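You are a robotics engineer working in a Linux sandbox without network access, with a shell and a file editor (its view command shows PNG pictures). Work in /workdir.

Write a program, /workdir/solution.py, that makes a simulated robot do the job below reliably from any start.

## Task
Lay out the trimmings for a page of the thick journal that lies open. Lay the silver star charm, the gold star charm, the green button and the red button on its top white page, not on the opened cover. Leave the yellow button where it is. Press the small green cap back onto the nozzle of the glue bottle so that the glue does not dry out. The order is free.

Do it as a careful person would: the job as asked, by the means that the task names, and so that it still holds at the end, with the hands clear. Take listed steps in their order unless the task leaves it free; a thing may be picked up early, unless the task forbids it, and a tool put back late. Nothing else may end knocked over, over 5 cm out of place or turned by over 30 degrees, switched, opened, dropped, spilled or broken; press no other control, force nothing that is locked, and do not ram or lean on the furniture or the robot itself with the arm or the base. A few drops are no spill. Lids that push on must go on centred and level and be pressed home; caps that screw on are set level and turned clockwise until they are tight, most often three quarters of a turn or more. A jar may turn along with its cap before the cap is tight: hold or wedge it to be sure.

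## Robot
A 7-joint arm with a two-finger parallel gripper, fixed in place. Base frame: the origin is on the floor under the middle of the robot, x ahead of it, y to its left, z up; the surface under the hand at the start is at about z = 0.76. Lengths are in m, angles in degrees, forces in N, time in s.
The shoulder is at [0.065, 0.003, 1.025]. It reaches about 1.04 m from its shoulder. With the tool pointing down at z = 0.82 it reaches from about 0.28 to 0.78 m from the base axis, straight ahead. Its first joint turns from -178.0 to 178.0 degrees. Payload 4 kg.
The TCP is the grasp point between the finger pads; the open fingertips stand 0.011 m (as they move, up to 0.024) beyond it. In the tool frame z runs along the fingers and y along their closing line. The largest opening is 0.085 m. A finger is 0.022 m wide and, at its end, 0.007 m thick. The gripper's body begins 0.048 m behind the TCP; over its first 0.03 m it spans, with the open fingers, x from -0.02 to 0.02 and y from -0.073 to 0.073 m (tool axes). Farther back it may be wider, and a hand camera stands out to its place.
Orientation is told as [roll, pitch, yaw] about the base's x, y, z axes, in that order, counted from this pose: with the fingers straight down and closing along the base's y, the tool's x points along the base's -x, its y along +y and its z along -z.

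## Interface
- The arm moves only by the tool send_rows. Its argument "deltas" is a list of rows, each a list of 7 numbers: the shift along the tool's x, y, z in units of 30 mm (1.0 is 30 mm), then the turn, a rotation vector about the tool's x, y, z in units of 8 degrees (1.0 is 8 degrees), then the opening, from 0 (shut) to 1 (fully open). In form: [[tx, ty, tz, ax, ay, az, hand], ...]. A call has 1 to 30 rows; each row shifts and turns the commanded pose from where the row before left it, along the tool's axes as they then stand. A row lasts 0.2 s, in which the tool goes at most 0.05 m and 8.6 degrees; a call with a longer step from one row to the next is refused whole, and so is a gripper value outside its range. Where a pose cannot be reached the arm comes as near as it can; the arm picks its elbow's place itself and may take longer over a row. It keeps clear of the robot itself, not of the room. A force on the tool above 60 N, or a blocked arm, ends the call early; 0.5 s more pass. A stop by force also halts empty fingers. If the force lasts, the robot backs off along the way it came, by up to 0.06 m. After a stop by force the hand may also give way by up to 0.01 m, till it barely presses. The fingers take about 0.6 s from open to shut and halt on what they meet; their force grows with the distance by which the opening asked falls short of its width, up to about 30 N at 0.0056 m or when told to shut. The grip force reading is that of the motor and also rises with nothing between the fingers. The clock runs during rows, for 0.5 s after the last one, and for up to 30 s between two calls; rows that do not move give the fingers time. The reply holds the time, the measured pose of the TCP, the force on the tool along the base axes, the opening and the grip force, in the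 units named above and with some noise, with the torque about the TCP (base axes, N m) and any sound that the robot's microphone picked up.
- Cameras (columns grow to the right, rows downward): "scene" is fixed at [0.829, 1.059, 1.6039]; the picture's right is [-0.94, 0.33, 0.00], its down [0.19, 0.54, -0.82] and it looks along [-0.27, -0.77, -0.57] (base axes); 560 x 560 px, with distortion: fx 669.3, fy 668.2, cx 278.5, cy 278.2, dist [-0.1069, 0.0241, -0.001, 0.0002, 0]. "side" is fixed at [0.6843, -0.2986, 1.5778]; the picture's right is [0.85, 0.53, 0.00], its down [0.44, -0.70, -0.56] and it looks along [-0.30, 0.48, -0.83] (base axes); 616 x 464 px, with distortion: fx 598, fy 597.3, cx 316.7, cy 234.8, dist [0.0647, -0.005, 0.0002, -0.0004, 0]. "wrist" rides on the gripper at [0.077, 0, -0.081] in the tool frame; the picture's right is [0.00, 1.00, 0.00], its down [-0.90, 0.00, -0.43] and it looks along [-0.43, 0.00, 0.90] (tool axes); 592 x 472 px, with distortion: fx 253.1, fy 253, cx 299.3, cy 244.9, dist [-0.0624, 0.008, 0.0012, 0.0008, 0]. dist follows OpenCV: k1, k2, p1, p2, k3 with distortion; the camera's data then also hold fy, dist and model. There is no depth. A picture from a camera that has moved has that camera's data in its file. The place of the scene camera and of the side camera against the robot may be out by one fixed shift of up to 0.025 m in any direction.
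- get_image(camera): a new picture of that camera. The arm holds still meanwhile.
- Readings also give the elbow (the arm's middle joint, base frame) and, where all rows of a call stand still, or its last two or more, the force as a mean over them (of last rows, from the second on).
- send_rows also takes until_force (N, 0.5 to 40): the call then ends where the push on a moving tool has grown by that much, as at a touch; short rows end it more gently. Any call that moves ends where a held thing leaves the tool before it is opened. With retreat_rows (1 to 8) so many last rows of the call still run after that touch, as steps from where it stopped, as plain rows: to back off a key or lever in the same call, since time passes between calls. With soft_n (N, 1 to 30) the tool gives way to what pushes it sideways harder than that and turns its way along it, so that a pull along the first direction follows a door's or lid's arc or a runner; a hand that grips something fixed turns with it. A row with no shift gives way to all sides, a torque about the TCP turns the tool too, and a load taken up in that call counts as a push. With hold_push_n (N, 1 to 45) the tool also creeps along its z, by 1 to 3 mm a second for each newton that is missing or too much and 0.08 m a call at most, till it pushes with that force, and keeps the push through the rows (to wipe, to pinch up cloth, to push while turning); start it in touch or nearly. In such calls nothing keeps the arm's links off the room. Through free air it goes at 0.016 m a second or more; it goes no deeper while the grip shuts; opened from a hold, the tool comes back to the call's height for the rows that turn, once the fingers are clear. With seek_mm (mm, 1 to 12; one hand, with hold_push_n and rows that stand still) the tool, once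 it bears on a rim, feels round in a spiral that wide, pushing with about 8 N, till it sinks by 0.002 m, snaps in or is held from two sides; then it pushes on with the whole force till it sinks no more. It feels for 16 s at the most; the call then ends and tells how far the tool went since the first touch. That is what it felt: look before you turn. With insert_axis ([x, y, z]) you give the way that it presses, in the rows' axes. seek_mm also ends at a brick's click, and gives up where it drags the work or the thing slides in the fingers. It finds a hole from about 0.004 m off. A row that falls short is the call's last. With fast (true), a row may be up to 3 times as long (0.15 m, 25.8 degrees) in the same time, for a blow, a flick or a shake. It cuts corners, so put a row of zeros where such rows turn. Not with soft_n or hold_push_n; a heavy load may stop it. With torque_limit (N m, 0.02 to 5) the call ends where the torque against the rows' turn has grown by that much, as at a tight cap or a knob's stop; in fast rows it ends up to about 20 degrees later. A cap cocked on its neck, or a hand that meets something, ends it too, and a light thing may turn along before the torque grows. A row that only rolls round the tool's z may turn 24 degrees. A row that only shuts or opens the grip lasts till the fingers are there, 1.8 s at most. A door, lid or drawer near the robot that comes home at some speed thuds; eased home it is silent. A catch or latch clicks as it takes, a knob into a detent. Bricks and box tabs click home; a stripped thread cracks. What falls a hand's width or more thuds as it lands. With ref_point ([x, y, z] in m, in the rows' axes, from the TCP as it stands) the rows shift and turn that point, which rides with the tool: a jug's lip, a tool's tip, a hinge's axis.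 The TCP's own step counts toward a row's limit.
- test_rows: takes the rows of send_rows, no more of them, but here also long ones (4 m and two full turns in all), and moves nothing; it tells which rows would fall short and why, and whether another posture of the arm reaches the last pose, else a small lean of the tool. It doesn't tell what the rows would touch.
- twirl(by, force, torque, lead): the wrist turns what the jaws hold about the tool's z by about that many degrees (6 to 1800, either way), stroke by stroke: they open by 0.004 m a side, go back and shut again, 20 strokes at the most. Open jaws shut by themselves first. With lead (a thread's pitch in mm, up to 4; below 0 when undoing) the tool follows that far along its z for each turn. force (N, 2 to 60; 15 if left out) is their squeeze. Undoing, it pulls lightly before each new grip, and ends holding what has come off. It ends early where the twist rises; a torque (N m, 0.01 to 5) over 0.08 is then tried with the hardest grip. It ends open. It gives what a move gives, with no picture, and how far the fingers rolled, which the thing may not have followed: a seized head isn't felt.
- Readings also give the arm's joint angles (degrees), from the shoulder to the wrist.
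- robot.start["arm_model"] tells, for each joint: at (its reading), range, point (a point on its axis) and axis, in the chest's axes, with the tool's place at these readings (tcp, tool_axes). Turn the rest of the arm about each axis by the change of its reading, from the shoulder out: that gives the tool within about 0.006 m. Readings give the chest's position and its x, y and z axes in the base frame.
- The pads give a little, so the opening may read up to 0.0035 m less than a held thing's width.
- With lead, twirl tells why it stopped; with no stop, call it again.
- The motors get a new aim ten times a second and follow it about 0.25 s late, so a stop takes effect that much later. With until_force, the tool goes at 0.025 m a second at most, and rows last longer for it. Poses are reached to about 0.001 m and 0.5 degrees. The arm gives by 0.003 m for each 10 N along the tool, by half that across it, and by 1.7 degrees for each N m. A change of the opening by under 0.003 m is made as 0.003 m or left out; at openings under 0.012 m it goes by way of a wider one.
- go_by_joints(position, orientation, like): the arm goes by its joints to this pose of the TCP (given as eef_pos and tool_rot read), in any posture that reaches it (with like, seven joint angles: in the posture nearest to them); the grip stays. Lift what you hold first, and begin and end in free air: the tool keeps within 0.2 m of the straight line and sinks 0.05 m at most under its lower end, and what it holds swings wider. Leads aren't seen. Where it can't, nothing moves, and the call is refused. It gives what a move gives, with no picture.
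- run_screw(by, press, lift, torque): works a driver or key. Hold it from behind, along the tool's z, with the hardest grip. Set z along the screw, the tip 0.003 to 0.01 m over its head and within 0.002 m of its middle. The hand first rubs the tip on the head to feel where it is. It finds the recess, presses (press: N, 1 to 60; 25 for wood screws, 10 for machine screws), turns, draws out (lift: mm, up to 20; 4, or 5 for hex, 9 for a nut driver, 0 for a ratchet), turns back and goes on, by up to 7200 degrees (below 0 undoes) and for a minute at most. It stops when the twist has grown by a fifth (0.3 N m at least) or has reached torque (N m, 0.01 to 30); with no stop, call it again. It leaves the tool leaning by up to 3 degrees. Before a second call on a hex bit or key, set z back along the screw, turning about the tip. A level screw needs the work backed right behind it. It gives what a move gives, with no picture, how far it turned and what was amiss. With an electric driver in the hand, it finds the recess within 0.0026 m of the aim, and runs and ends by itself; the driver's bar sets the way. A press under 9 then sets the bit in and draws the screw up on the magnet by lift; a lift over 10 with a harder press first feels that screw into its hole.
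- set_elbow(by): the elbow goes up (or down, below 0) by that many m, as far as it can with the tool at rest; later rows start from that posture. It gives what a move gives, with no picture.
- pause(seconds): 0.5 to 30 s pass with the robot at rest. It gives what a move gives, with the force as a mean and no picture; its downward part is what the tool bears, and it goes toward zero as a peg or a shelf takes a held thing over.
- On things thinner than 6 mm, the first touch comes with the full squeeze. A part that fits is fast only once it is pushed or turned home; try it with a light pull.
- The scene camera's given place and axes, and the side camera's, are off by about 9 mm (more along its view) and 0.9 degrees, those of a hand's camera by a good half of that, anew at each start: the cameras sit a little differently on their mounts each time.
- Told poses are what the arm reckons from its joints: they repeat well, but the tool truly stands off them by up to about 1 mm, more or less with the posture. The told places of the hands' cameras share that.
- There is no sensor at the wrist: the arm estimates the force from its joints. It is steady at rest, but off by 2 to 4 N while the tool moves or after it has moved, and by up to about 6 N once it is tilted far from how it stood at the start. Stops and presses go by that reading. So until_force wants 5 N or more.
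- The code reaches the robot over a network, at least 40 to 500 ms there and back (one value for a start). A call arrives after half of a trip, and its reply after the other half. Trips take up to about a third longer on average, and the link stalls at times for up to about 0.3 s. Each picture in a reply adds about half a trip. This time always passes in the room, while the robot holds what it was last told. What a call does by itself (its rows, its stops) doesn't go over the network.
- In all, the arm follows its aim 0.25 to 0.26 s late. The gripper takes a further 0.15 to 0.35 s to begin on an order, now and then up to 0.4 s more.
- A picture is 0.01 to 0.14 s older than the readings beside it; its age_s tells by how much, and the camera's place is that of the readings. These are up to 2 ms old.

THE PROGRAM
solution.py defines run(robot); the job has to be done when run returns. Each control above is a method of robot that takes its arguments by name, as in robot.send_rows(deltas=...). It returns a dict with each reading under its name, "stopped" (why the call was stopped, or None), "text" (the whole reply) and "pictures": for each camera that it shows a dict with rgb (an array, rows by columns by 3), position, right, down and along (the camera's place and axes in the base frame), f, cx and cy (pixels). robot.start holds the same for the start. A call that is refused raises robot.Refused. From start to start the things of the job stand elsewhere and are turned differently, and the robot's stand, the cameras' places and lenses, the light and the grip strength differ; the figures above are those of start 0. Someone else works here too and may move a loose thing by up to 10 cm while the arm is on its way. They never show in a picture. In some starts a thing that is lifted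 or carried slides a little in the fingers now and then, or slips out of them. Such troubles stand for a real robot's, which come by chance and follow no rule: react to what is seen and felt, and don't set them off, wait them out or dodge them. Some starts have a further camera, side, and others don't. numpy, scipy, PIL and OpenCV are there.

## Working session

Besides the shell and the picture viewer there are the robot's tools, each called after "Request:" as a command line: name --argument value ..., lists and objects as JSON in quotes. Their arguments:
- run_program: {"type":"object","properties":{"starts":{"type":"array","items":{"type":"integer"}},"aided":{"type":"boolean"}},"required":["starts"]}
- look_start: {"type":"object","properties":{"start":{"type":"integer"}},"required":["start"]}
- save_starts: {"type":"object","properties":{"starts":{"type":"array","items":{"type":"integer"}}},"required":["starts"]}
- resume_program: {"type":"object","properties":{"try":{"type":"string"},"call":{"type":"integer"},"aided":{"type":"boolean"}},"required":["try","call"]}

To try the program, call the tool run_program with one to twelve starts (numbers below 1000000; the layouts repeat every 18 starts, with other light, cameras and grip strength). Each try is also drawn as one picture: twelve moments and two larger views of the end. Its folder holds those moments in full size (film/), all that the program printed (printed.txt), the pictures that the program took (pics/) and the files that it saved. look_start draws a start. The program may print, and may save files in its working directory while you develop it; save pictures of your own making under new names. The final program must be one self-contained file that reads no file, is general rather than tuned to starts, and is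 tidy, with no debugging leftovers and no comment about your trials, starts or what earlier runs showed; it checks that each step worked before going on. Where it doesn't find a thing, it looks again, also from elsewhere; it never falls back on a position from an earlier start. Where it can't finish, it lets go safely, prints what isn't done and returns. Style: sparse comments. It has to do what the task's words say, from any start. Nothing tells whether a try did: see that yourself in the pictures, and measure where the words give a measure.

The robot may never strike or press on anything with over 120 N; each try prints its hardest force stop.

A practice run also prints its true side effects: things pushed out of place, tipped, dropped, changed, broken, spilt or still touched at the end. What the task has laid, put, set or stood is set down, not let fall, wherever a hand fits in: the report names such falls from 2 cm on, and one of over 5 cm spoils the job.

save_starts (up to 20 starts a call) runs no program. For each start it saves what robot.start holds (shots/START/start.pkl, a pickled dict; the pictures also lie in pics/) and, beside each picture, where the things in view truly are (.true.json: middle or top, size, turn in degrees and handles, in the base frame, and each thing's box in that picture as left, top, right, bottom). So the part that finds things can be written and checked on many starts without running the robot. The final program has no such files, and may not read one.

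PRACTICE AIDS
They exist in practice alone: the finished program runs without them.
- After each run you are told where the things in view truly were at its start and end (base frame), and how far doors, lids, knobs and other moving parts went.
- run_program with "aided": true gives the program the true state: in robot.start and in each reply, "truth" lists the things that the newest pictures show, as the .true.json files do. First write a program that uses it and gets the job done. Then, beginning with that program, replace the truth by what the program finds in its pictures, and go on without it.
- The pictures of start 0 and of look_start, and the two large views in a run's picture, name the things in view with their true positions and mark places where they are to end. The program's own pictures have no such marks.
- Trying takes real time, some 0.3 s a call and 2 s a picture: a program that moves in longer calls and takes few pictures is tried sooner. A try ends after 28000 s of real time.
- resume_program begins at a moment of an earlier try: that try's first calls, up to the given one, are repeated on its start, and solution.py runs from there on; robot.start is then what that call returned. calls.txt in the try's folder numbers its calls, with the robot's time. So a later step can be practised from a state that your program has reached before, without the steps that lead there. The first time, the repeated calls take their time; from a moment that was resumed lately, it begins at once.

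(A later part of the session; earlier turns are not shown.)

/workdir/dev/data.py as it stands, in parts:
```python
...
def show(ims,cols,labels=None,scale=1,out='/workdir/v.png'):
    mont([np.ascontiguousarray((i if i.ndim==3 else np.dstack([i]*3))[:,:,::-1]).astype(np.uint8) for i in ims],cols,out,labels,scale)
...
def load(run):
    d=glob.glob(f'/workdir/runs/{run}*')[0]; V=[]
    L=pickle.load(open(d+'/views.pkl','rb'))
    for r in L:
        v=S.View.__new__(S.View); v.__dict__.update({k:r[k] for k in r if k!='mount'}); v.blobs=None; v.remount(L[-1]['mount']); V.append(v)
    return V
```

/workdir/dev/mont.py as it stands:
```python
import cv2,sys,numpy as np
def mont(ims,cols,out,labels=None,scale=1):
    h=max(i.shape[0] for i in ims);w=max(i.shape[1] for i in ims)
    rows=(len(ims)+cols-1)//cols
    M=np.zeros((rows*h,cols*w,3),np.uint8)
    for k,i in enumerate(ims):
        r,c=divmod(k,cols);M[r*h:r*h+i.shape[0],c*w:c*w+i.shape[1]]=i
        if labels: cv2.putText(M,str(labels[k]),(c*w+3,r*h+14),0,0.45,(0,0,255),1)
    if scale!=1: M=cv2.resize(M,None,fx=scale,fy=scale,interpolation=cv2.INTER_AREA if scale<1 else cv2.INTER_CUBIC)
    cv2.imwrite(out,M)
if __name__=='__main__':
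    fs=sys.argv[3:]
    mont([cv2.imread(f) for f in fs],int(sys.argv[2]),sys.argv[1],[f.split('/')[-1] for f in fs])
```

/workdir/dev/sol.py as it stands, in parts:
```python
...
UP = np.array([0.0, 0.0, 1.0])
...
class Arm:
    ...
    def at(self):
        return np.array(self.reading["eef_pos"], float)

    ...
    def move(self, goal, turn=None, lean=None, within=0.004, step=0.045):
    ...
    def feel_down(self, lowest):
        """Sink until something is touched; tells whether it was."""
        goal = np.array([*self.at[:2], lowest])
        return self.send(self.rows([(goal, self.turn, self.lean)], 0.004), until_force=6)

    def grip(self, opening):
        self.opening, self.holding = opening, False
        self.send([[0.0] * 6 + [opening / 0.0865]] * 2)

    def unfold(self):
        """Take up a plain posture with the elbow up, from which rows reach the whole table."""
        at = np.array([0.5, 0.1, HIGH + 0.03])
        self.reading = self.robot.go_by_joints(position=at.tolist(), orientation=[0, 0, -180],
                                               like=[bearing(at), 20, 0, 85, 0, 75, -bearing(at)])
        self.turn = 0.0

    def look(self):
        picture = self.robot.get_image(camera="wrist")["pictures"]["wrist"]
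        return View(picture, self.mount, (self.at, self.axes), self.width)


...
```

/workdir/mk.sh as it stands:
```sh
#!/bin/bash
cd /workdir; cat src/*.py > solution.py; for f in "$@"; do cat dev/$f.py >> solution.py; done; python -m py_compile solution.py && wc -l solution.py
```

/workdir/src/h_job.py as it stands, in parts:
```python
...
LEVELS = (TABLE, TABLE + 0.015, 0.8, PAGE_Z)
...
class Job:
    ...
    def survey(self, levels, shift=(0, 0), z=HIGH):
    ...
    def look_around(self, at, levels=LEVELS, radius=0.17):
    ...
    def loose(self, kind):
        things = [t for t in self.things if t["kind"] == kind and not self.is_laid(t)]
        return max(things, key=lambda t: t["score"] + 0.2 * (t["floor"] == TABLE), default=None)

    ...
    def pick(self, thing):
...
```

Request:
run_program --starts '[1,2,3,4,5,6]'

```text
start 1: the program ran to its end; ended at 208 s after 146 calls; force stops 0; side effects: none; picture: runs/009_start1/film.png
truly, at the start (base frame, m): star charm middle [0.464, 0.412, 0.761], turned -24.0 degrees; journal's first page top [0.769, 0.149, 0.84], turned 14.0 degrees; button middle [0.457, -0.024, 0.762], turned -141.0 degrees; button middle [0.629, 0.273, 0.762], turned 90.0 degrees; star charm middle [0.408, 0.149, 0.761], turned 11.0 degrees; glue bottle middle [0.535, 0.268, 0.845], turned -75.0 degrees
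truly, at the end (base frame, m): star charm middle [0.737, 0.189, 0.824], turned -36.0 degrees; journal's first page top [0.774, 0.151, 0.822], turned 14.0 degrees; button middle [0.796, 0.16, 0.824], turned -139.0 degrees; button middle [0.768, 0.106, 0.824], turned 109.0 degrees; star charm middle [0.745, 0.149, 0.824], turned 31.0 degrees; glue bottle middle [0.536, 0.268, 0.845], turned -75.0 degrees; glue cap middle [0.536, 0.268, 0.922], turned 37.0 degrees; journal cover middle [0.654, 0.123, 0.81], turned to 190.0 degrees (shut 0.0, open 190.0); button middle [0.585, 0.048, 0.762], turned -90.0 degrees; first journal insert middle [0.768, 0.149, 0.817], turned to -0.0 degrees (shut 0.0, open 180.0); second journal insert middle [0.768, 0.151, 0.806], turned to -0.0 degrees (shut 0.0, open 175.0); seahorse chipboard shape middle [0.71, -0.051, 0.775], turned -90.0 degrees; third journal insert middle [0.771, 0.152, 0.794], turned to -0.0 degrees (shut 0.0, open 160.0); lighthouse chipboard shape middle [0.712, -0.08, 0.775], turned -90.0 degrees; journal middle [0.771, 0.145, 0.78], turned -1.0 degrees; sailing boat chipboard shape middle [0.698, -0.117, 0.775], turned -90.0 degrees
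truly, parts that move: journal cover turns from 0 (shut) to 190 (open) degrees: 190 at the start, 190 to 190 on the way, 190 at the end; first journal insert turns from 0 (shut) to 180 (open) degrees: 15.7 at the start, -0 to 15.7 on the way, -0 at the end; second journal insert turns from 0 (shut) to 175 (open) degrees: -0 at the start, -0 to -0 on the way, -0 at the end; third journal insert turns from 0 (shut) to 160 (open) degrees: -0 at the start, -0 to -0 on the way, -0 at the end; trinket box lid turns from 0 (shut) to 110 (open) degrees: -0 at the start, -0 to -0 on the way, -0 at the end

start 2: the program ran to its end; ended at 172 s after 90 calls; force stops 0; side effects: none; picture: runs/009_start2/film.png
truly, at the start (base frame, m): star charm middle [0.482, -0.186, 0.761], turned 9.0 degrees; journal's first page top [0.715, 0.171, 0.822], turned -142.0 degrees; button middle [0.474, -0.112, 0.762], turned -71.0 degrees; button middle [0.386, -0.248, 0.762], turned -161.0 degrees; star charm middle [0.294, 0.028, 0.761], turned 99.0 degrees; glue bottle middle [0.366, 0.039, 0.845], turned -74.0 degrees; glue cap middle [0.42, -0.105, 0.771], turned -90.0 degrees; button middle [0.485, -0.255, 0.762], turned -90.0 degrees; kelp chipboard shape middle [0.6, -0.111, 0.775], turned -90.0 degrees; sailing boat chipboard shape middle [0.598, -0.067, 0.775], turned -90.0 degrees; starfish sticker middle [0.621, -0.192, 0.774], its own corners [[0.601, -0.166, 0.774], [0.601, -0.218, 0.774], [0.651, -0.218, 0.774], [0.651, -0.166, 0.774]], 100% lying open; kelp sticker middle [0.593, -0.254, 0.774], its own corners [[0.579, -0.225, 0.774], [0.579, -0.282, 0.774], [0.607, -0.282, 0.774], [0.607, -0.225, 0.774]], 100% lying open; lighthouse chipboard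 shape middle [0.612, -0.03, 0.775], turned -90.0 degrees; fair winds sticker middle [0.626, -0.254, 0.774], its own corners [[0.614, -0.225, 0.774], [0.614, -0.282, 0.774], [0.638, -0.282, 0.774], [0.638, -0.225, 0.774]], 100% lying open; seahorse chipboard shape middle [0.61, -0.001, 0.775], turned -90.0 degrees; herring sticker middle [0.67, -0.255, 0.774], its own corners [[0.646, -0.227, 0.774], [0.646, -0.283, 0.774], [0.694, -0.283, 0.774], [0.694, -0.227, 0.774]], 100% lying open
truly, at the end (base frame, m): star charm middle [0.667, 0.204, 0.824], turned 39.0 degrees; journal's first page top [0.715, 0.171, 0.822], turned -142.0 degrees; button middle [0.474, -0.112, 0.762], turned -71.0 degrees; button middle [0.386, -0.248, 0.762], turned -161.0 degrees; star charm middle [0.672, 0.19, 0.826], turned -37.0 degrees; glue bottle middle [0.366, 0.039, 0.845], turned -74.0 degrees; first journal insert middle [0.72, 0.176, 0.817], turned to -0.0 degrees (shut 0.0, open 180.0); second journal insert middle [0.72, 0.174, 0.806], turned to -0.0 degrees (shut 0.0, open 175.0); third journal insert middle [0.718, 0.171, 0.794], turned to -0.0 degrees (shut 0.0, open 160.0); journal cover middle [0.814, 0.246, 0.815], turned to 186.0 degrees (shut 0.0, open 190.0); journal middle [0.715, 0.178, 0.78], turned -157.0 degrees; trinket box lid middle [0.923, 0.171, 0.804], turned to -0.0 degrees (shut 0.0, open 110.0); jellyfish chipboard shape middle [0.705, -0.008, 0.775], turned -90.0 degrees; wooden trinket box middle [0.923, 0.171, 0.787], turned -99.0 degrees; seahorse chipboard shape middle [0.61, -0.001, 0.775], turned -90.0 degrees; striped paper square middle [0.772, -0.031, 0.777], its own corners [[0.746, -0.018, 0.777], [0.76, -0.057, 0.777], [0.798, -0.044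, 0.777], [0.785, -0.005, 0.777]], 100% lying open
truly, parts that move: first journal insert turns from 0 (shut) to 180 (open) degrees: -0 at the start, -0 to -0 on the way, -0 at the end; second journal insert turns from 0 (shut) to 175 (open) degrees: -0 at the start, -0 to -0 on the way, -0 at the end; third journal insert turns from 0 (shut) to 160 (open) degrees: -0 at the start, -0 to -0 on the way, -0 at the end; journal cover turns from 0 (shut) to 190 (open) degrees: 186 at the start, 186 to 186 on the way, 186 at the end; trinket box lid turns from 0 (shut) to 110 (open) degrees: -0 at the start, -0 to -0 on the way, -0 at the end
star: it slipped from the fingers
Traceback (most recent call last):
  File "solution.py", line 1119, in run
    try: _run(robot)
         ~~~~^^^^^^^
  File "solution.py", line 1083, in run
    job.attempt(job.missing()[0])
    ~~~~~~~~~~~^^^^^^^^^^^^^^^^^^
  File "solution.py", line 1059, in attempt
    thing = self.seek(kind)
  File "solution.py", line 1055, in seek
    raise Trouble(f"no {kind} was found")
<run_path>.Trouble: no star was found

start 3: the program ran to its end; ended at 249 s after 144 calls; force stops 0; side effects: none; picture: runs/009_start3/film.png
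truly, at the start (base frame, m): star charm middle [0.458, -0.118, 0.761], turned -75.0 degrees; journal's first page top [0.746, 0.143, 0.834], turned 106.0 degrees; button middle [0.372, -0.253, 0.762], turned -134.0 degrees; button middle [0.392, -0.37, 0.762], turned -21.0 degrees; star charm middle [0.35, -0.155, 0.761], turned 45.0 degrees; glue bottle middle [0.428, 0.2, 0.845], turned 29.0 degrees; eraser middle [0.57, 0.45, 0.766], turned -70.0 degrees
truly, at the end (base frame, m): star charm middle [0.691, 0.149, 0.824], turned -75.0 degrees; journal's first page top [0.745, 0.146, 0.822], turned 106.0 degrees; button middle [0.752, 0.123, 0.824], turned -140.0 degrees; button middle [0.736, 0.165, 0.824], turned -19.0 degrees; star charm middle [0.709, 0.106, 0.824], turned 29.0 degrees; glue bottle middle [0.428, 0.2, 0.845], turned 29.0 degrees; glue cap middle [0.428, 0.2, 0.922], turned -173.0 degrees; seahorse chipboard shape middle [0.61, -0.051, 0.775], turned -90.0 degrees; lighthouse chipboard shape middle [0.612, -0.08, 0.775], turned -90.0 degrees; first journal insert middle [0.747, 0.14, 0.817], turned to -0.0 degrees (shut 0.0, open 180.0); sailing boat chipboard shape middle [0.598, -0.117, 0.775], turned -90.0 degrees; second journal insert middle [0.745, 0.14, 0.806], turned to -0.0 degrees (shut 0.0, open 175.0); third journal insert middle [0.744, 0.143, 0.794], turned to -0.0 degrees (shut 0.0, open 160.0); journal middle [0.751, 0.143, 0.78], turned 91.0 degrees; kelp chipboard shape middle [0.6, -0.16, 0.775], turned -90.0 degrees; jellyfish chipboard shape middle [0.705, -0.058, 0.775], turned -90.0 degrees
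truly, parts that move: first journal insert turns from 0 (shut) to 180 (open) degrees: 10.7 at the start, -0 to 10.7 on the way, -0 at the end; second journal insert turns from 0 (shut) to 175 (open) degrees: -0 at the start, -0 to -0 on the way, -0 at the end; third journal insert turns from 0 (shut) to 160 (open) degrees: -0 at the start, -0 to -0 on the way, -0 at the end; journal cover turns from 0 (shut) to 190 (open) degrees: 190 at the start, 190 to 190 on the way, 190 at the end; trinket box lid turns from 0 (shut) to 110 (open) degrees: -0 at the start, -0 to -0 on the way, -0 at the end

start 4: the program ran to its end; ended at 257 s after 137 calls; force stops 0; side effects: charm was dropped, not set down; charm was dropped, not set down; star charm was let fall 24 cm into its place; star charm was let fall 5 cm into its place; picture: runs/009_start4/film.png
truly, at the start (base frame, m): star charm middle [0.354, 0.165, 0.761], turned 37.0 degrees; journal's first page top [0.716, 0.124, 0.835], turned -74.0 degrees; button middle [0.519, 0.105, 0.762], turned -31.0 degrees; button middle [0.439, 0.008, 0.762], turned -95.0 degrees; star charm middle [0.4, 0.305, 0.761], turned -91.0 degrees; glue bottle middle [0.365, 0.466, 0.845], turned 13.0 degrees
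truly, at the end (base frame, m): star charm middle [0.551, 0.082, 0.774], turned -156.0 degrees; journal's first page top [0.716, 0.121, 0.822], turned -75.0 degrees; button middle [0.519, 0.105, 0.762], turned -31.0 degrees; button middle [0.439, 0.008, 0.762], turned -95.0 degrees; star charm middle [0.669, 0.134, 0.824], turned -7.0 degrees; glue bottle middle [0.365, 0.466, 0.845], turned 13.0 degrees; journal cover middle [0.687, 0.24, 0.81], turned to 190.0 degrees (shut 0.0, open 190.0); first journal insert middle [0.714, 0.127, 0.817], turned to 0.0 degrees (shut 0.0, open 180.0); second journal insert middle [0.716, 0.126, 0.806], turned to -0.0 degrees (shut 0.0, open 175.0); third journal insert middle [0.718, 0.124, 0.794], turned to -0.0 degrees (shut 0.0, open 160.0); journal middle [0.711, 0.123, 0.78], turned -90.0 degrees; trinket box lid middle [0.923, 0.171, 0.804], turned to -0.0 degrees (shut 0.0, open 110.0); jellyfish chipboard shape middle [0.705, -0.008, 0.775], turned -90.0 degrees; wooden trinket box middle [0.923, 0.171, 0.787], turned -99.0 degrees; seahorse chipboard shape middle [0.61, -0.001, 0.775], turned -90.0 degrees; striped paper square middle [0.772, -0.031, 0.777], its own corners [[0.746, -0.018, 0.777], [0.76, -0.057, 0.777], [0.798, -0.044, 0.777], [0.785, -0.005, 0.777]], 100% lying open
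truly, parts that move: first journal insert turns from 0 (shut) to 180 (open) degrees: 11.5 at the start, -0 to 11.5 on the way, 0 at the end; second journal insert turns from 0 (shut) to 175 (open) degrees: -0 at the start, -0 to -0 on the way, -0 at the end; third journal insert turns from 0 (shut) to 160 (open) degrees: -0 at the start, -0 to -0 on the way, -0 at the end; journal cover turns from 0 (shut) to 190 (open) degrees: 190 at the start, 190 to 190 on the way, 190 at the end; trinket box lid turns from 0 (shut) to 110 (open) degrees: -0 at the start, -0 to -0 on the way, -0 at the end
star: the star is not where it was
star: it slipped from the fingers
star: it slipped from the fingers
star: the fingers did not get down beside it
Traceback (most recent call last):
  File "solution.py", line 1119, in run
    try: _run(robot)
         ~~~~^^^^^^^
  File "solution.py", line 1083, in run
    job.attempt(job.missing()[0])
    ~~~~~~~~~~~^^^^^^^^^^^^^^^^^^
  File "solution.py", line 1059, in attempt
    thing = self.seek(kind)
  File "solution.py", line 1055, in seek
    raise Trouble(f"no {kind} was found")
<run_path>.Trouble: no star was found

start 5: the program ran to its end; ended at 395 s after 225 calls; force stops 0; side effects: none; picture: runs/009_start5/film.png
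truly, at the start (base frame, m): star charm middle [0.431, 0.108, 0.761], turned -100.0 degrees; journal's first page top [0.704, 0.222, 0.838], turned -27.0 degrees; button middle [0.474, 0.432, 0.762], turned -4.0 degrees; button middle [0.501, 0.026, 0.762], turned 18.0 degrees; star charm middle [0.369, 0.478, 0.761], turned 20.0 degrees; glue bottle middle [0.53, 0.447, 0.845], turned 134.0 degrees; glue cap middle [0.47, 0.247, 0.771], turned -90.0 degrees; journal cover middle [0.602, 0.279, 0.796], turned to 190.0 degrees (shut 0.0, open 190.0); button middle [0.535, 0.097, 0.762], turned -90.0 degrees; first journal insert middle [0.699, 0.224, 0.832], turned to 14.1 degrees (shut 0.0, open 180.0)
truly, at the end (base frame, m): star charm middle [0.705, 0.173, 0.824], turned -110.0 degrees; journal's first page top [0.708, 0.22, 0.822], turned -27.0 degrees; button middle [0.482, 0.435, 0.762], turned -2.0 degrees; button middle [0.687, 0.235, 0.824], turned 22.0 degrees; star charm middle [0.663, 0.193, 0.824], turned -2.0 degrees; glue bottle middle [0.53, 0.447, 0.845], turned 134.0 degrees; button middle [0.535, 0.097, 0.762], turned -90.0 degrees; journal cover middle [0.6, 0.28, 0.81], turned to 190.0 degrees (shut 0.0, open 190.0); seahorse chipboard shape middle [0.66, -0.001, 0.775], turned -90.0 degrees; first journal insert middle [0.702, 0.223, 0.817], turned to -0.0 degrees (shut 0.0, open 180.0); lighthouse chipboard shape middle [0.662, -0.03, 0.775], turned -90.0 degrees; second journal insert middle [0.704, 0.224, 0.806], turned to -0.0 degrees (shut 0.0, open 175.0); glue cap middle [0.53, 0.447, 0.922], turned 168.0 degrees; sailing boat chipboard shape middle [0.648, -0.067, 0.775], turned -90.0 degrees; third journal insert middle [0.707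, 0.223, 0.794], turned to -0.0 degrees (shut 0.0, open 160.0); journal middle [0.702, 0.218, 0.78], turned -43.0 degrees
truly, parts that move: journal cover turns from 0 (shut) to 190 (open) degrees: 190 at the start, 190 to 190 on the way, 190 at the end; first journal insert turns from 0 (shut) to 180 (open) degrees: 14.1 at the start, -0 to 14.1 on the way, -0 at the end; second journal insert turns from 0 (shut) to 175 (open) degrees: -0 at the start, -0 to -0 on the way, -0 at the end; third journal insert turns from 0 (shut) to 160 (open) degrees: -0 at the start, -0 to -0 on the way, -0 at the end
red button: the red button was not caught
red button: the red button was not caught
red button: the red button was not caught
red button: the red button was not caught
red button: no way to reach it
red button: no way to reach it
red button: no way to reach it
red button: no way to reach it
red button: no way to reach it

start 6: the program ran to its end; ended at 299 s after 180 calls; force stops 0; side effects: none; picture: runs/009_start6/film.png
truly, at the start (base frame, m): star charm middle [0.303, 0.282, 0.761], turned -94.0 degrees; journal's first page top [0.715, 0.074, 0.835], turned -74.0 degrees; button middle [0.315, -0.036, 0.762], turned -138.0 degrees; button middle [0.513, 0.001, 0.762], turned 91.0 degrees; star charm middle [0.349, 0.008, 0.761], turned -143.0 degrees; glue bottle middle [0.432, 0.341, 0.845], turned -79.0 degrees
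truly, at the end (base frame, m): star charm middle [0.664, 0.085, 0.824], turned 134.0 degrees; journal's first page top [0.716, 0.071, 0.822], turned -74.0 degrees; button middle [0.722, 0.05, 0.824], turned -131.0 degrees; button middle [0.714, 0.095, 0.824], turned 92.0 degrees; star charm middle [0.679, 0.04, 0.824], turned -159.0 degrees; glue bottle middle [0.433, 0.341, 0.845], turned -79.0 degrees; glue cap middle [0.433, 0.341, 0.922], turned -163.0 degrees; button middle [0.485, -0.042, 0.762], turned -90.0 degrees; journal cover middle [0.686, 0.19, 0.81], turned to 190.0 degrees (shut 0.0, open 190.0); seahorse chipboard shape middle [0.61, -0.051, 0.775], turned -90.0 degrees; first journal insert middle [0.714, 0.077, 0.817], turned to -0.0 degrees (shut 0.0, open 180.0); second journal insert middle [0.716, 0.077, 0.806], turned to -0.0 degrees (shut 0.0, open 175.0); lighthouse chipboard shape middle [0.612, -0.08, 0.775], turned -90.0 degrees; third journal insert middle [0.718, 0.074, 0.794], turned to -0.0 degrees (shut 0.0, open 160.0); sailing boat chipboard shape middle [0.598, -0.117, 0.775], turned -90.0 degrees; journal middle [0.711, 0.074, 0.78], turned -90.0 degrees
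truly, parts that move: first journal insert turns from 0 (shut) to 180 (open) degrees: 11.5 at the start, -0 to 11.5 on the way, -0 at the end; journal cover turns from 0 (shut) to 190 (open) degrees: 190 at the start, 190 to 190 on the way, 190 at the end; second journal insert turns from 0 (shut) to 175 (open) degrees: -0 at the start, -0 to -0 on the way, -0 at the end; third journal insert turns from 0 (shut) to 160 (open) degrees: -0 at the start, -0 to -0 on the way, -0 at the end; trinket box lid turns from 0 (shut) to 110 (open) degrees: -0 at the start, -0 to -0 on the way, -0 at the end
star: the star is not where it was
```

```bash
cd /workdir; for s in 2 4; do echo == $s; grep -B9 -A3 "slipped" runs/009_start$s/log.txt | grep -v "look" | cut -c1-260 | awk '!a[$0]++' | head -44; grep "^stock" runs/009_start$s/log.txt | tail -4| cut -c1-420; done; echo; grep -B7 "not caught" runs/009_start5/log.txt | head -12 | cut -c1-200; grep " way" runs/009_start5/log.txt | tail -6
```

```text
== 2
    send 3  at [0.4793, -0.1863, 0.8282] turn -12 lean 0.0 w 0.0216 F [0.4, -0.2, -0.9] q [-10, 36, 21, 102, -18, 45, 28] t 76.5  
    send 5  at [0.4785, -0.1866, 1.0502] turn -12 lean -0.1 w 0.0216 F [1.7, -1.5, -2.3] q [-8, 22, 25, 80, -9, 80, 21] t 78.2  
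DONE pick [] False
  way [0.6691, 0.1925, 0.8454] 17.5405 0.0 0.0 cost 0.0 rank 0
    send 10  at [0.6562, 0.1876, 1.0495] turn 17 lean 0.1 w 0.0216 F [0.2, -2.5, -2.3] q [21, 48, 13, 32, -10, 100, 3] t 81.3  
  bottle False [0.3652, 0.0393, 0.8981]
page 0.7s True ([0.717, 0.1702, 0.822], 219, 0.98)
    send 4  at [0.6703, 0.192, 0.8913] turn 17 lean 0.2 w 0.0216 F [0.2, -1.9, -0.6] q [23, 53, 14, 52, -12, 76, 6] t 83.9  
  ! send Trouble('it slipped from the fingers')
  ! lay Trouble('it slipped from the fingers')
    send 3  at [0.6694, 0.1918, 0.8934] turn 17 lean 0.1 w 0.0 F [1.1, -0.8, -1.4] q [23, 53, 14, 52, -11, 76, 6] t 88.6  
    send 4  at [0.6562, 0.1877, 1.0494] turn 17 lean 0.1 w 0.0 F [-0.4, -2.8, -2.4] q [21, 48, 13, 32, -10, 100, 3] t 90.2  
    send 14  at [0.6509, 0.1853, 1.0506] turn -82 lean 5.0 w 0.0847 F [-0.2, -0.4, -3.4] q [28, 49, 30, 32, -18, 102, -93] t 93.7  
stock 12.2s [('red button', [0.4737, -0.1119, 0.762], 0.93, None), ('green button', [0.3853, -0.2481, 0.762], 0.9, None), ('yellow button', [0.4843, -0.255, 0.762], 0.9, None), ('star', [0.4806, -0.1861, 0.762], 0.87, None), ('star', [0.2939, 0.0271, 0.762], 0.75, None), ('cap', [0.4196, -0.1051, 0.7705], 0.94, None)] bottle [0.3652, 0.0393, 0.8981]
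stock 2.7s [('red button', [0.4737, -0.1119, 0.762], 0.93, None), ('green button', [0.3853, -0.2481, 0.762], 0.9, None), ('yellow button', [0.4843, -0.255, 0.762], 0.9, None), ('star', [0.2939, 0.0271, 0.762], 0.75, None), ('cap', [0.4196, -0.1051, 0.7705], 0.94, None)] bottle [0.3652, 0.0393, 0.8981]
stock 37.2s [('red button', [0.4732, -0.1111, 0.762], 0.94, None), ('green button', [0.3847, -0.2481, 0.762], 0.92, None), ('yellow button', [0.4842, -0.255, 0.762], 0.92, None), ('star', [0.6708, 0.1911, 0.8261], 0.82, None), ('cap', [0.4195, -0.1049, 0.7705], 0.95, None)] bottle [0.3647, 0.0392, 0.8993]
== 4
    send 2  at [0.3782, 0.37, 0.7841] turn 145 lean 0.2 w 0.0216 F [-0.8, 1.2, 3.2] q [45, 43, -6, 97, 6, 41, 91] t 101.6  
    send 3  at [0.378, 0.3695, 0.8282] turn 145 lean 0.3 w 0.0216 F [-0.7, -0.8, -0.4] q [44, 38, -7, 96, 6, 46, 91] t 102.9  
    send 5  at [0.3766, 0.3698, 1.05] turn 145 lean 0.0 w 0.0216 F [-1.4, -0.6, -0.5] q [44, 25, -8, 73, 4, 82, 93] t 104.6  
DONE pick [] False
  way [0.6623, 0.1349, 0.8454] 12.6277 0.0 0.0 cost 0.0 rank 0
    send 18  at [0.664, 0.1363, 1.0491] turn 13 lean 0.4 w 0.0216 F [-0.5, -1.0, 0.5] q [19, 47, 22, 36, -16, 99, 7] t 109.2  
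  bottle True [0.3645, 0.4654, 0.8984]
page 1.0s True ([0.7194, 0.126, 0.822], 286, 0.97)
  ! send Trouble('it slipped from the fingers')
  ! lay Trouble('it slipped from the fingers')
    send 3  at [0.6612, 0.1353, 0.9373] turn 13 lean 0.5 w 0.0 F [-0.6, -1.7, 0.8] q [22, 47, 22, 56, -17, 79, 10] t 113.3  
    send 3  at [0.6603, 0.1353, 1.0493] turn 13 lean 0.4 w 0.0 F [-1.1, -0.5, -2.4] q [20, 46, 22, 38, -16, 98, 7] t 114.6  
    send 14  at [0.6606, 0.1351, 1.0494] turn 113 lean 5.1 w 0.0848 F [0.4, 0.5, 0.8] q [11, 47, 3, 34, -7, 99, 103] t 118.1  
--
  again star ([-0.5, 0.9, 0.0], 0.91)
    send 2  at [0.3515, 0.1655, 0.7923] turn -91 lean -0.1 w 0.0284 F [-2.1, -1.4, -0.7] q [54, 33, 33, 127, -37, 30, -82] t 139.5  
    send 4 {'until_force': 6} at [0.3522, 0.1659, 0.7838] turn -90 lean -0.1 w 0.0284 F [-3.0, -1.5, 0.6] q [52, 34, 32, 128, -38, 28, -81] t 141.1 stopped in row 4: the force on the tool changed by as much as was aske 
    send 2  at [0.3525, 0.1657, 0.7842] turn -91 lean 0.0 w 0.0216 F [-0.5, -0.9, 2.3] q [53, 34, 32, 128, -38, 28, -81] t 142.6  
    send 3  at [0.3524, 0.1654, 0.8293] turn -91 lean 0.0 w 0.0216 F [-0.3, -1.5, 0.4] q [59, 28, 39, 126, -30, 36, -88] t 144.1  
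    send 5  at [0.3521, 0.1651, 1.0499] turn -91 lean -0.0 w 0.0216 F [-0.6, -0.7, -1.6] q [75, 5, 50, 102, -4, 75, -114] t 145.8  
  way [0.6772, 0.0909, 0.8454] 8.3817 0.0 0.0 cost 0.0 rank 0
    send 10  at [0.5907, 0.1106, 1.0493] turn -88 lean 4.9 w 0.0852 F [-0.5, -1.7, -1.0] q [36, 38, 46, 61, -21, 91, -85] t 152.4  
    send 14  at [0.5903, 0.1107, 1.0512] turn 12 lean 19.8 w 0.0852 F [-0.1, -1.5, -0.8] q [29, 19, 24, 87, -10, 56, 9] t 156.3  
stock 4.8s [('yellow button', [0.4302, -0.0798, 0.762], 0.91, None), ('green button', [0.4383, 0.0081, 0.762], 0.89, None), ('cap', [0.3654, 0.07, 0.7705], 0.9, None), ('star', [0.3524, 0.1644, 0.762], 0.8, None), ('red button', [0.5192, 0.1053, 0.762], 0.88, None), ('star', [0.6438, 0.1531, 0.8276], 0.82, None)] bottle [0.3645, 0.4654, 0.8984]
stock 6.7s [('yellow button', [0.4302, -0.0798, 0.762], 0.91, None), ('cap', [0.3654, 0.07, 0.7705], 0.9, None), ('red button', [0.5184, 0.1052, 0.762], 0.9, None), ('green button', [0.4385, 0.0081, 0.762], 0.87, None), ('star', [0.644, 0.1529, 0.8277], 0.81, None)] bottle [0.3639, 0.4659, 0.8985]
stock 4.7s [('yellow button', [0.4302, -0.0798, 0.762], 0.91, None), ('cap', [0.3654, 0.07, 0.7705], 0.9, None), ('green button', [0.4385, 0.0081, 0.762], 0.87, None), ('red button', [0.5185, 0.1051, 0.762], 0.9, None), ('star', [0.6446, 0.1504, 0.8249], 0.84, None)] bottle [0.3639, 0.4659, 0.8985]
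stock 40.4s [('yellow button', [0.4303, -0.0798, 0.762], 0.92, None), ('red button', [0.5183, 0.1051, 0.762], 0.91, None), ('green button', [0.4383, 0.0082, 0.762], 0.9, None), ('star', [0.6675, 0.1346, 0.8241], 0.89, None), ('cap', [0.3656, 0.0701, 0.7705], 0.92, None)] bottle [0.3638, 0.4661, 0.8988]

   look 24
  again red button ([-0.7, -0.5, 0.0], 0.97)
    send 2  at [0.4699, 0.4369, 0.794] turn 142 lean -11.7 w 0.0283 F [-1.4, -0.2, 0.3] q [49, 54, -8, 72, 21, 57, 77] t 164.4  
    send 1  at [0.4703, 0.4352, 0.794] turn 142 lean -12.3 w 0.0283 F [-0.9, -2.0, -0.4] q [49, 54, -7, 71, 22, 58, 77] t 165.3  
    send 4 {'until_force': 6} at [0.4701, 0.4351, 0.7852] turn 142 lean -12.3 w 0.0283 F [-1.6, -0.2, -0.2] q [49, 54, -7, 72, 22, 57, 76] t 167.1 stopped in row 4: the force on the tool changed by as
    send 2  at [0.4709, 0.4362, 0.7883] turn 142 lean -12.2 w 0.0 F [-0.7, -0.3, 3.5] q [49, 54, -7, 71, 22, 57, 76] t 168.8  
    send 2  at [0.4708, 0.436, 0.7884] turn 142 lean -12.2 w 0.0288 F [0.2, -0.3, -1.9] q [49, 54, -7, 72, 22, 57, 76] t 170.7  
  ! pick Trouble('the red button was not caught')
--
    send 1  at [0.473, 0.4376, 0.8302] turn 142 lean -12.1 w 0.0283 F [-0.9, 0.4, -1.0] q [51, 51, -4, 69, 18, 62, 80] t 199.5  
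   look 29
  again red button ([-0.1, 0.3, 0.0], 0.97)
  ! pick Trouble('no way to reach it')
  ! choose Trouble('no way to reach it')
  ! pick Trouble('no way to reach it')
  ! choose Trouble('no way to reach it')
  ! pick Trouble('no way to reach it')
  way [0.4702, 0.2459, 0.7889] 144.9436 0.0 0.0 cost 0.0028 rank 0
```

```bash
cd /workdir; cat > dev/t1.py <<'E'
from data import *
ims=[];lab=[]
for s in (1,2,3,4,5,6):
    V=load(f'009_start{s}')
    for i,v in enumerate(V):
        if 0.019<v.width<0.024:
            ims.append(cv2.resize(np.uint8(255*(v.rgb[275:345,255:345]/255)**0.6),None,fx=3,fy=3,interpolation=cv2.INTER_CUBIC)); lab.append(f'{s}/{i} {v.width} t{v.time}')
show(ims,6,lab)
E
cd dev; python t1.py; grep -E "send 2  .* w 0.021" ../runs/009_start[1-6]/log.txt | cut -c8-130 | head -30
```

```text
/009_start1/log.txt:    send 2  at [0.4058, 0.1498, 0.7843] turn -7 lean 0.5 w 0.0217 F [2.5, -1.7, 2.3] q [31, 34, 11, 120
/009_start1/log.txt:    send 2  at [0.6227, 0.2749, 0.7847] turn -10 lean -4.2 w 0.0217 F [-0.3, -0.3, 0.7] q [30, 60, 14, 
/009_start1/log.txt:    send 2  at [0.4544, -0.0239, 0.784] turn 8 lean 0.5 w 0.0217 F [0.4, 0.0, 1.0] q [3, 35, 10, 117, -
/009_start1/log.txt:    send 2  at [0.5196, 0.1937, 0.8114] turn -97 lean -12.0 w 0.0217 F [-0.9, -1.3, -1.2] q [28, 40, 19
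/009_start3/log.txt:    send 2  at [0.3712, -0.2536, 0.7848] turn 15 lean 0.1 w 0.0215 F [0.5, -0.6, 1.9] q [-31, 36, 11, 1
/009_start3/log.txt:    send 2  at [0.42, -0.0808, 0.8108] turn 107 lean 0.1 w 0.0213 F [-0.7, -1.3, 0.4] q [-17, 30, -6, 1
/009_start4/log.txt:    send 2  at [0.3782, 0.37, 0.7841] turn 145 lean 0.2 w 0.0216 F [-0.8, 1.2, 3.2] q [45, 43, -6, 97, 
/009_start4/log.txt:    send 2  at [0.3525, 0.1657, 0.7842] turn -91 lean 0.0 w 0.0216 F [-0.5, -0.9, 2.3] q [53, 34, 32, 1
/009_start5/log.txt:    send 2  at [0.5012, 0.026, 0.7838] turn 16 lean -0.1 w 0.0216 F [0.9, -1.1, 3.3] q [8, 39, 8, 107, 
/009_start5/log.txt:    send 2  at [0.4697, 0.2486, 0.8111] turn 145 lean 0.3 w 0.0216 F [-0.4, -0.6, -0.2] q [31, 39, 0, 9
/009_start6/log.txt:    send 2  at [0.3193, 0.2177, 0.7843] turn 142 lean 0.1 w 0.0216 F [-0.1, 2.3, 2.8] q [52, 32, 17, 12
/009_start6/log.txt:    send 2  at [0.3504, 0.0094, 0.784] turn 20 lean -0.3 w 0.0216 F [-1.0, 2.4, 1.5] q [30, 32, 38, 136
/009_start6/log.txt:    send 2  at [0.5127, 0.0016, 0.7843] turn 6 lean -0.2 w 0.0219 F [-0.3, 2.0, 1.8] q [30, 47, 46, 106
/009_start6/log.txt:    send 2  at [0.3151, -0.0362, 0.7844] turn -2 lean -0.2 w 0.0219 F [-0.6, 0.4, 1.8] q [10, 28, 24, 1
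/009_start6/log.txt:    send 2  at [0.4207, 0.1087, 0.8103] turn 107 lean 0.1 w 0.0213 F [-1.8, 2.0, 0.5] q [25, 30, 12, 11
```

View /workdir/v.png

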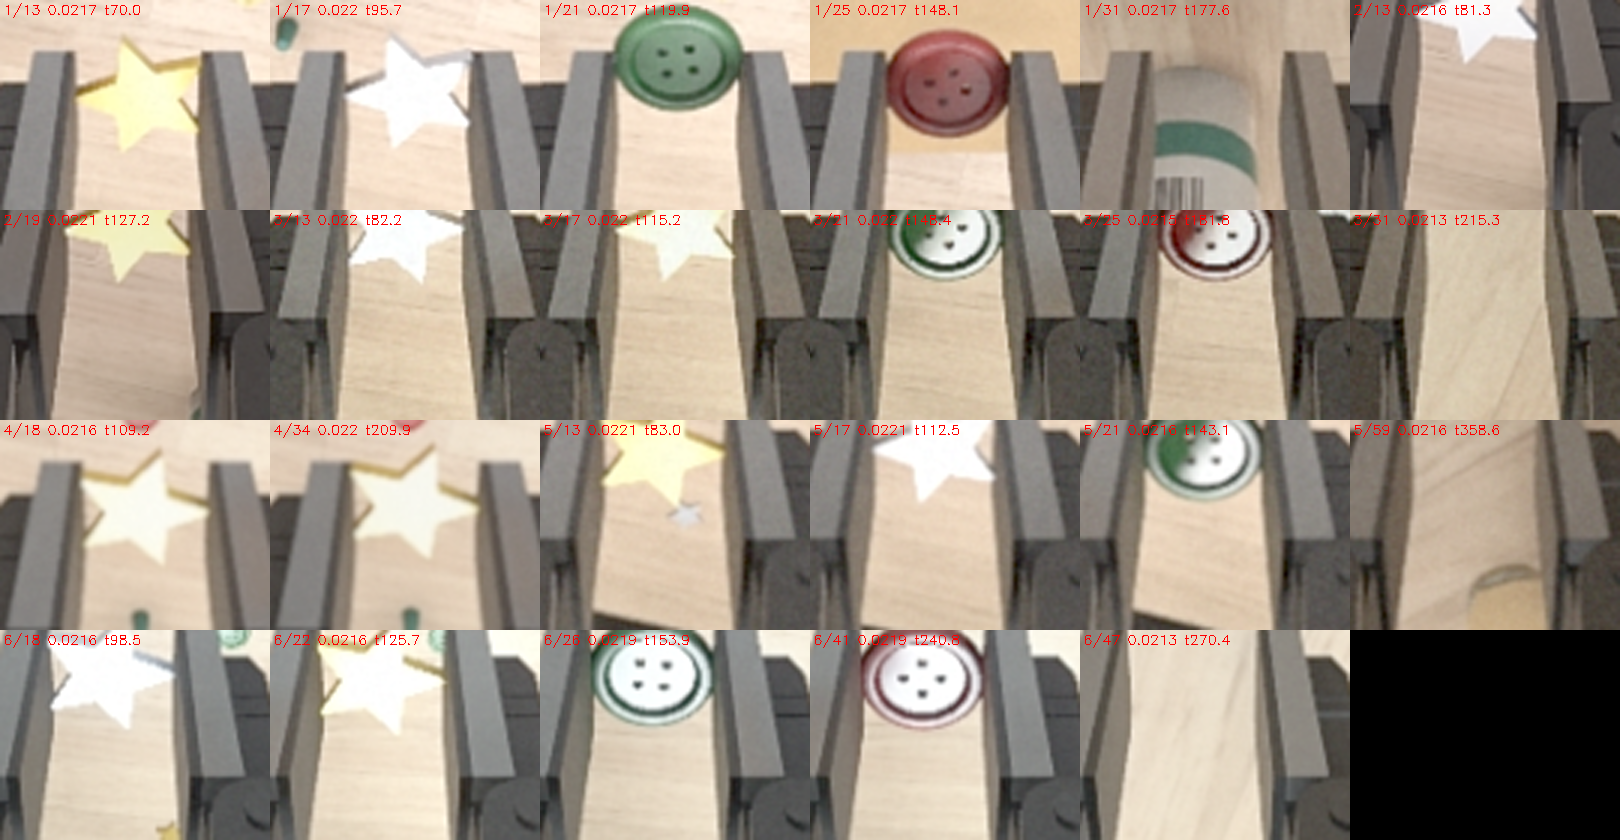

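```bash
cd /workdir; cat > dev/x_hold.py <<'E'
def _run(robot):
    job=Job(robot); a=job.arm; a.unfold(); job.survey(LEVELS[:1])
    rise=job.rise
    for kind in ('star','star','green button'):
        for _ in range(2):
            th=job.loose(kind); job.rise=lambda: None
            try: job.pick(th); break
            except Trouble as e: print(e); rise(); job.look_around(th['at'],LEVELS[:1])
        out=[]
        try:
            a.move(a.at+0.015*UP,step=0.02)
            for i in range(10):
                r=robot.get_image(camera='wrist'); v=a.look()
                t=min([t for t in r['truth'] if 'centre' in t],key=lambda t:np.linalg.norm(np.array(t['centre'])-a.at))
                out.append(f"{a.reading['time']:.0f}s {a.width*1000:.1f} z{(t['centre'][2]-a.at[2])*1000:.1f} t{t.get('tilt')}")
                d=0.012*(-1)**i
                a.move(a.at+[0,d,0]); a.move(a.at+[0,-d,0])
            a.feel_down(0.775)
        except Trouble as e: out.append(f"{e} {a.reading['time']}")
        print(kind,' | '.join(out)); a.grip(0.029); rise()
E
./mk.sh hook x_hold
```

```text
1142 solution.py
```

Request:
run_program --starts '[4,2,3]' --aided true

```text
start 4: the program ran to its end; ended at 217 s after 198 calls; force stops 0; side effects: none; picture: runs/010_start4/film.png
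truly, at the start (base frame, m): star charm middle [0.354, 0.165, 0.761], turned 37.0 degrees; journal's first page top [0.716, 0.124, 0.835], turned -74.0 degrees; button middle [0.519, 0.105, 0.762], turned -31.0 degrees; button middle [0.439, 0.008, 0.762], turned -95.0 degrees; star charm middle [0.4, 0.305, 0.761], turned -91.0 degrees; glue bottle middle [0.365, 0.466, 0.845], turned 13.0 degrees
truly, at the end (base frame, m): star charm middle [0.354, 0.166, 0.761], turned 36.0 degrees; journal's first page top [0.716, 0.124, 0.835], turned -74.0 degrees; button middle [0.519, 0.105, 0.762], turned -31.0 degrees; button middle [0.439, 0.008, 0.762], turned -95.0 degrees; star charm middle [0.308, 0.275, 0.761], turned -95.0 degrees; glue bottle middle [0.365, 0.466, 0.845], turned 13.0 degrees; glue cap middle [0.366, 0.07, 0.771], turned -90.0 degrees; button middle [0.431, -0.08, 0.762], turned -90.0 degrees; seahorse chipboard shape middle [0.61, -0.001, 0.775], turned -90.0 degrees; sailing boat chipboard shape middle [0.598, -0.067, 0.775], turned -90.0 degrees; lighthouse chipboard shape middle [0.612, -0.03, 0.775], turned -90.0 degrees; kelp chipboard shape middle [0.6, -0.111, 0.775], turned -90.0 degrees; first journal insert middle [0.714, 0.129, 0.829], turned to 11.5 degrees (shut 0.0, open 180.0); starfish sticker middle [0.621, -0.192, 0.774], its own corners [[0.601, -0.166, 0.774], [0.601, -0.218, 0.774], [0.651, -0.218, 0.774], [0.651, -0.166, 0.774]], 100% lying open; jellyfish chipboard shape middle [0.705, -0.008, 0.775], turned -90.0 degrees; second journal insert middle [0.716, 0.126, 0.806], turned to -0.0 degrees (shut 0.0, open 175.0)
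truly, parts that move: first journal insert turns from 0 (shut) to 180 (open) degrees: 11.5 at the start, 11.5 to 11.5 on the way, 11.5 at the end; second journal insert turns from 0 (shut) to 175 (open) degrees: -0 at the start, -0 to -0 on the way, -0 at the end; third journal insert turns from 0 (shut) to 160 (open) degrees: -0 at the start, -0 to -0 on the way, -0 at the end; journal cover turns from 0 (shut) to 190 (open) degrees: 190 at the start, 190 to 190 on the way, 190 at the end
the star is not where it was
star 100s 22.0 z-22.7 t0 | 103s 22.0 z-22.9 t0 | 106s 22.0 z-22.7 t0 | 108s 22.0 z-22.7 t0 | 110s 22.0 z-22.5 t0 | 113s 22.0 z-22.3 t0 | 115s 22.0 z-23.0 t0 | 118s 22.0 z-22.3 t0 | 120s 22.0 z-22.3 t0 | 123s 21.6 z-22.6 t0
star 142s 22.0 z-22.4 t0 | 144s 22.0 z-22.3 t0 | 147s 22.0 z-22.8 t0 | 150s 22.0 z-22.6 t0 | 152s 22.0 z-22.5 t0 | 154s 22.0 z-22.5 t0 | 157s 22.0 z-22.3 t0 | 160s 22.0 z-22.5 t0 | 162s 22.0 z-22.8 t1 | 165s 22.0 z-22.7 t0
green button 186s 22.0 z-21.7 t0 | 188s 22.0 z-22.5 t0 | 191s 22.0 z-22.4 t0 | 193s 22.0 z-22.4 t0 | 196s 22.0 z-22.4 t0 | 198s 22.0 z-22.4 t0 | 201s 22.0 z-22.3 t0 | 203s 22.0 z-22.7 t0 | 206s 22.0 z-22.8 t0 | 208s 22.0 z-22.2 t0

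start 2: the program ran to its end; ended at 194 s after 185 calls; force stops 0; side effects: none; picture: runs/010_start2/film.png
truly, at the start (base frame, m): star charm middle [0.482, -0.186, 0.761], turned 9.0 degrees; journal's first page top [0.715, 0.171, 0.822], turned -142.0 degrees; button middle [0.474, -0.112, 0.762], turned -71.0 degrees; button middle [0.386, -0.248, 0.762], turned -161.0 degrees; star charm middle [0.294, 0.028, 0.761], turned 99.0 degrees; glue bottle middle [0.366, 0.039, 0.845], turned -74.0 degrees; glue cap middle [0.42, -0.105, 0.771], turned -90.0 degrees; button middle [0.485, -0.255, 0.762], turned -90.0 degrees; kelp chipboard shape middle [0.6, -0.111, 0.775], turned -90.0 degrees; sailing boat chipboard shape middle [0.598, -0.067, 0.775], turned -90.0 degrees; starfish sticker middle [0.621, -0.192, 0.774], its own corners [[0.601, -0.166, 0.774], [0.601, -0.218, 0.774], [0.651, -0.218, 0.774], [0.651, -0.166, 0.774]], 100% lying open; kelp sticker middle [0.593, -0.254, 0.774], its own corners [[0.579, -0.225, 0.774], [0.579, -0.282, 0.774], [0.607, -0.282, 0.774], [0.607, -0.225, 0.774]], 100% lying open; lighthouse chipboard shape middle [0.612, -0.03, 0.775], turned -90.0 degrees; fair winds sticker middle [0.626, -0.254, 0.774], its own corners [[0.614, -0.225, 0.774], [0.614, -0.282, 0.774], [0.638, -0.282, 0.774], [0.638, -0.225, 0.774]], 100% lying open; seahorse chipboard shape middle [0.61, -0.001, 0.775], turned -90.0 degrees; herring sticker middle [0.67, -0.255, 0.774], its own corners [[0.646, -0.227, 0.774], [0.646, -0.283, 0.774], [0.694, -0.283, 0.774], [0.694, -0.227, 0.774]], 100% lying open
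truly, at the end (base frame, m): star charm middle [0.481, -0.186, 0.761], turned 8.0 degrees; journal's first page top [0.715, 0.171, 0.822], turned -142.0 degrees; button middle [0.474, -0.112, 0.762], turned -71.0 degrees; button middle [0.385, -0.249, 0.762], turned -160.0 degrees; star charm middle [0.293, 0.029, 0.761], turned 99.0 degrees; glue bottle middle [0.366, 0.039, 0.845], turned -74.0 degrees; button middle [0.485, -0.255, 0.762], turned -90.0 degrees; glue cap middle [0.42, -0.105, 0.771], turned -90.0 degrees; kelp sticker middle [0.593, -0.254, 0.774], its own corners [[0.579, -0.225, 0.774], [0.579, -0.282, 0.774], [0.607, -0.282, 0.774], [0.607, -0.225, 0.774]], 100% lying open; fair winds sticker middle [0.626, -0.254, 0.774], its own corners [[0.614, -0.225, 0.774], [0.614, -0.282, 0.774], [0.638, -0.282, 0.774], [0.638, -0.225, 0.774]], 100% lying open; starfish sticker middle [0.621, -0.192, 0.774], its own corners [[0.601, -0.166, 0.774], [0.601, -0.218, 0.774], [0.651, -0.218, 0.774], [0.651, -0.166, 0.774]], 100% lying open; kelp chipboard shape middle [0.6, -0.111, 0.775], turned -90.0 degrees; sailing boat chipboard shape middle [0.598, -0.067, 0.775], turned -90.0 degrees; herring sticker middle [0.67, -0.255, 0.774], its own corners [[0.646, -0.227, 0.774], [0.646, -0.283, 0.774], [0.694, -0.283, 0.774], [0.694, -0.227, 0.774]], 100% lying open; bone folder middle [0.6, -0.471, 0.776], turned -78.0 degrees; lighthouse chipboard shape middle [0.612, -0.03, 0.775], turned -90.0 degrees
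truly, parts that move: first journal insert turns from 0 (shut) to 180 (open) degrees: -0 at the start, -0 to -0 on the way, -0 at the end; second journal insert turns from 0 (shut) to 175 (open) degrees: -0 at the start, -0 to -0 on the way, -0 at the end; third journal insert turns from 0 (shut) to 160 (open) degrees: -0 at the start, -0 to -0 on the way, -0 at the end; journal cover turns from 0 (shut) to 190 (open) degrees: 186 at the start, 186 to 186 on the way, 186 at the end
star 71s 22.1 z-22.4 t0 | 74s 22.1 z-22.2 t0 | 76s 22.1 z-22.6 t0 | 79s 22.1 z-22.3 t0 | 81s 22.1 z-22.4 t0 | 84s 22.1 z-22.6 t0 | 86s 22.1 z-22.4 t0 | 88s 22.1 z-22.4 t0 | 91s 22.1 z-22.3 t0 | 94s 22.1 z-22.4 t0
star 116s 22.3 z-23.0 t0 | 119s 22.3 z-22.8 t0 | 122s 22.3 z-23.0 t1 | 124s 22.3 z-22.1 t0 | 127s 22.3 z-22.0 t1 | 129s 22.3 z-22.3 t0 | 132s 22.3 z-22.4 t0 | 134s 22.3 z-22.7 t0 | 136s 22.3 z-22.6 t1 | 139s 22.3 z-22.9 t1
green button 162s 22.1 z-22.1 t0 | 164s 22.1 z-22.7 t0 | 167s 22.1 z-23.0 t0 | 170s 22.1 z-22.1 t0 | 172s 22.1 z-22.0 t0 | 175s 22.1 z-22.5 t0 | 177s 22.1 z-22.9 t0 | 180s 22.1 z-22.3 t0 | 182s 22.1 z-22.4 t0 | 185s 22.1 z-22.9 t0

start 3: the program ran to its end; ended at 209 s after 184 calls; force stops 0; side effects: none; picture: runs/010_start3/film.png
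truly, at the start (base frame, m): star charm middle [0.458, -0.118, 0.761], turned -75.0 degrees; journal's first page top [0.746, 0.143, 0.834], turned 106.0 degrees; button middle [0.372, -0.253, 0.762], turned -134.0 degrees; button middle [0.392, -0.37, 0.762], turned -21.0 degrees; star charm middle [0.35, -0.155, 0.761], turned 45.0 degrees; glue bottle middle [0.428, 0.2, 0.845], turned 29.0 degrees; eraser middle [0.57, 0.45, 0.766], turned -70.0 degrees
truly, at the end (base frame, m): star charm middle [0.457, -0.117, 0.761], turned -76.0 degrees; journal's first page top [0.746, 0.143, 0.834], turned 106.0 degrees; button middle [0.372, -0.253, 0.762], turned -134.0 degrees; button middle [0.391, -0.369, 0.762], turned -22.0 degrees; star charm middle [0.349, -0.156, 0.761], turned 44.0 degrees; glue bottle middle [0.428, 0.2, 0.845], turned 29.0 degrees; button middle [0.485, -0.231, 0.762], turned -90.0 degrees; kelp sticker middle [0.593, -0.304, 0.774], its own corners [[0.579, -0.275, 0.774], [0.579, -0.332, 0.774], [0.607, -0.332, 0.774], [0.607, -0.275, 0.774]], 100% lying open; fair winds sticker middle [0.626, -0.304, 0.774], its own corners [[0.614, -0.275, 0.774], [0.614, -0.332, 0.774], [0.638, -0.332, 0.774], [0.638, -0.275, 0.774]], 100% lying open; bone folder middle [0.6, -0.52, 0.776], turned -78.0 degrees; starfish sticker middle [0.621, -0.242, 0.774], its own corners [[0.601, -0.216, 0.774], [0.601, -0.268, 0.774], [0.651, -0.268, 0.774], [0.651, -0.216, 0.774]], 100% lying open; herring sticker middle [0.67, -0.305, 0.774], its own corners [[0.646, -0.277, 0.774], [0.646, -0.332, 0.774], [0.694, -0.332, 0.774], [0.694, -0.277, 0.774]], 100% lying open; glue cap middle [0.42, -0.081, 0.771], turned -90.0 degrees; kelp chipboard shape middle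 [0.6, -0.16, 0.775], turned -90.0 degrees; sailing boat chipboard shape middle [0.598, -0.117, 0.775], turned -90.0 degrees; anchor sticker middle [0.725, -0.305, 0.774], its own corners [[0.701, -0.289, 0.774], [0.701, -0.322, 0.774], [0.749, -0.322, 0.774], [0.749, -0.289, 0.774]], 100% lying open
truly, parts that move: first journal insert turns from 0 (shut) to 180 (open) degrees: 10.7 at the start, 10.7 to 10.7 on the way, 10.7 at the end; second journal insert turns from 0 (shut) to 175 (open) degrees: -0 at the start, -0 to -0 on the way, -0 at the end; third journal insert turns from 0 (shut) to 160 (open) degrees: -0 at the start, -0 to -0 on the way, -0 at the end; journal cover turns from 0 (shut) to 190 (open) degrees: 190 at the start, 190 to 190 on the way, 190 at the end; trinket box lid turns from 0 (shut) to 110 (open) degrees: -0 at the start, -0 to -0 on the way, -0 at the end
star 81s 21.5 z-23.5 t0 | 84s 21.5 z-23.6 t0 | 86s 21.5 z-23.3 t0 | 89s 21.5 z-23.5 t0 | 92s 21.5 z-23.9 t0 | 95s 21.5 z-23.6 t0 | 97s 21.5 z-23.6 t0 | 100s 21.5 z-23.6 t0 | 103s 21.5 z-23.5 t0 | 106s 21.5 z-23.7 t0
star 128s 21.5 z-22.8 t1 | 130s 21.5 z-23.8 t0 | 133s 21.5 z-22.8 t0 | 136s 21.5 z-23.7 t0 | 139s 21.5 z-22.6 t0 | 141s 21.5 z-23.4 t0 | 144s 21.5 z-23.6 t0 | 147s 21.5 z-23.5 t0 | 149s 21.5 z-23.4 t0 | 152s 21.5 z-23.3 t0
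green button 174s 21.5 z-23.5 t0 | 176s 21.5 z-23.5 t0 | 179s 21.5 z-23.1 t0 | 182s 21.5 z-23.4 t0 | 184s 21.5 z-22.6 t0 | 188s 21.5 z-23.3 t0 | 190s 21.5 z-23.3 t0 | 193s 21.5 z-23.3 t0 | 196s 21.5 z-23.8 t0 | 199s 21.5 z-22.9 t0
```

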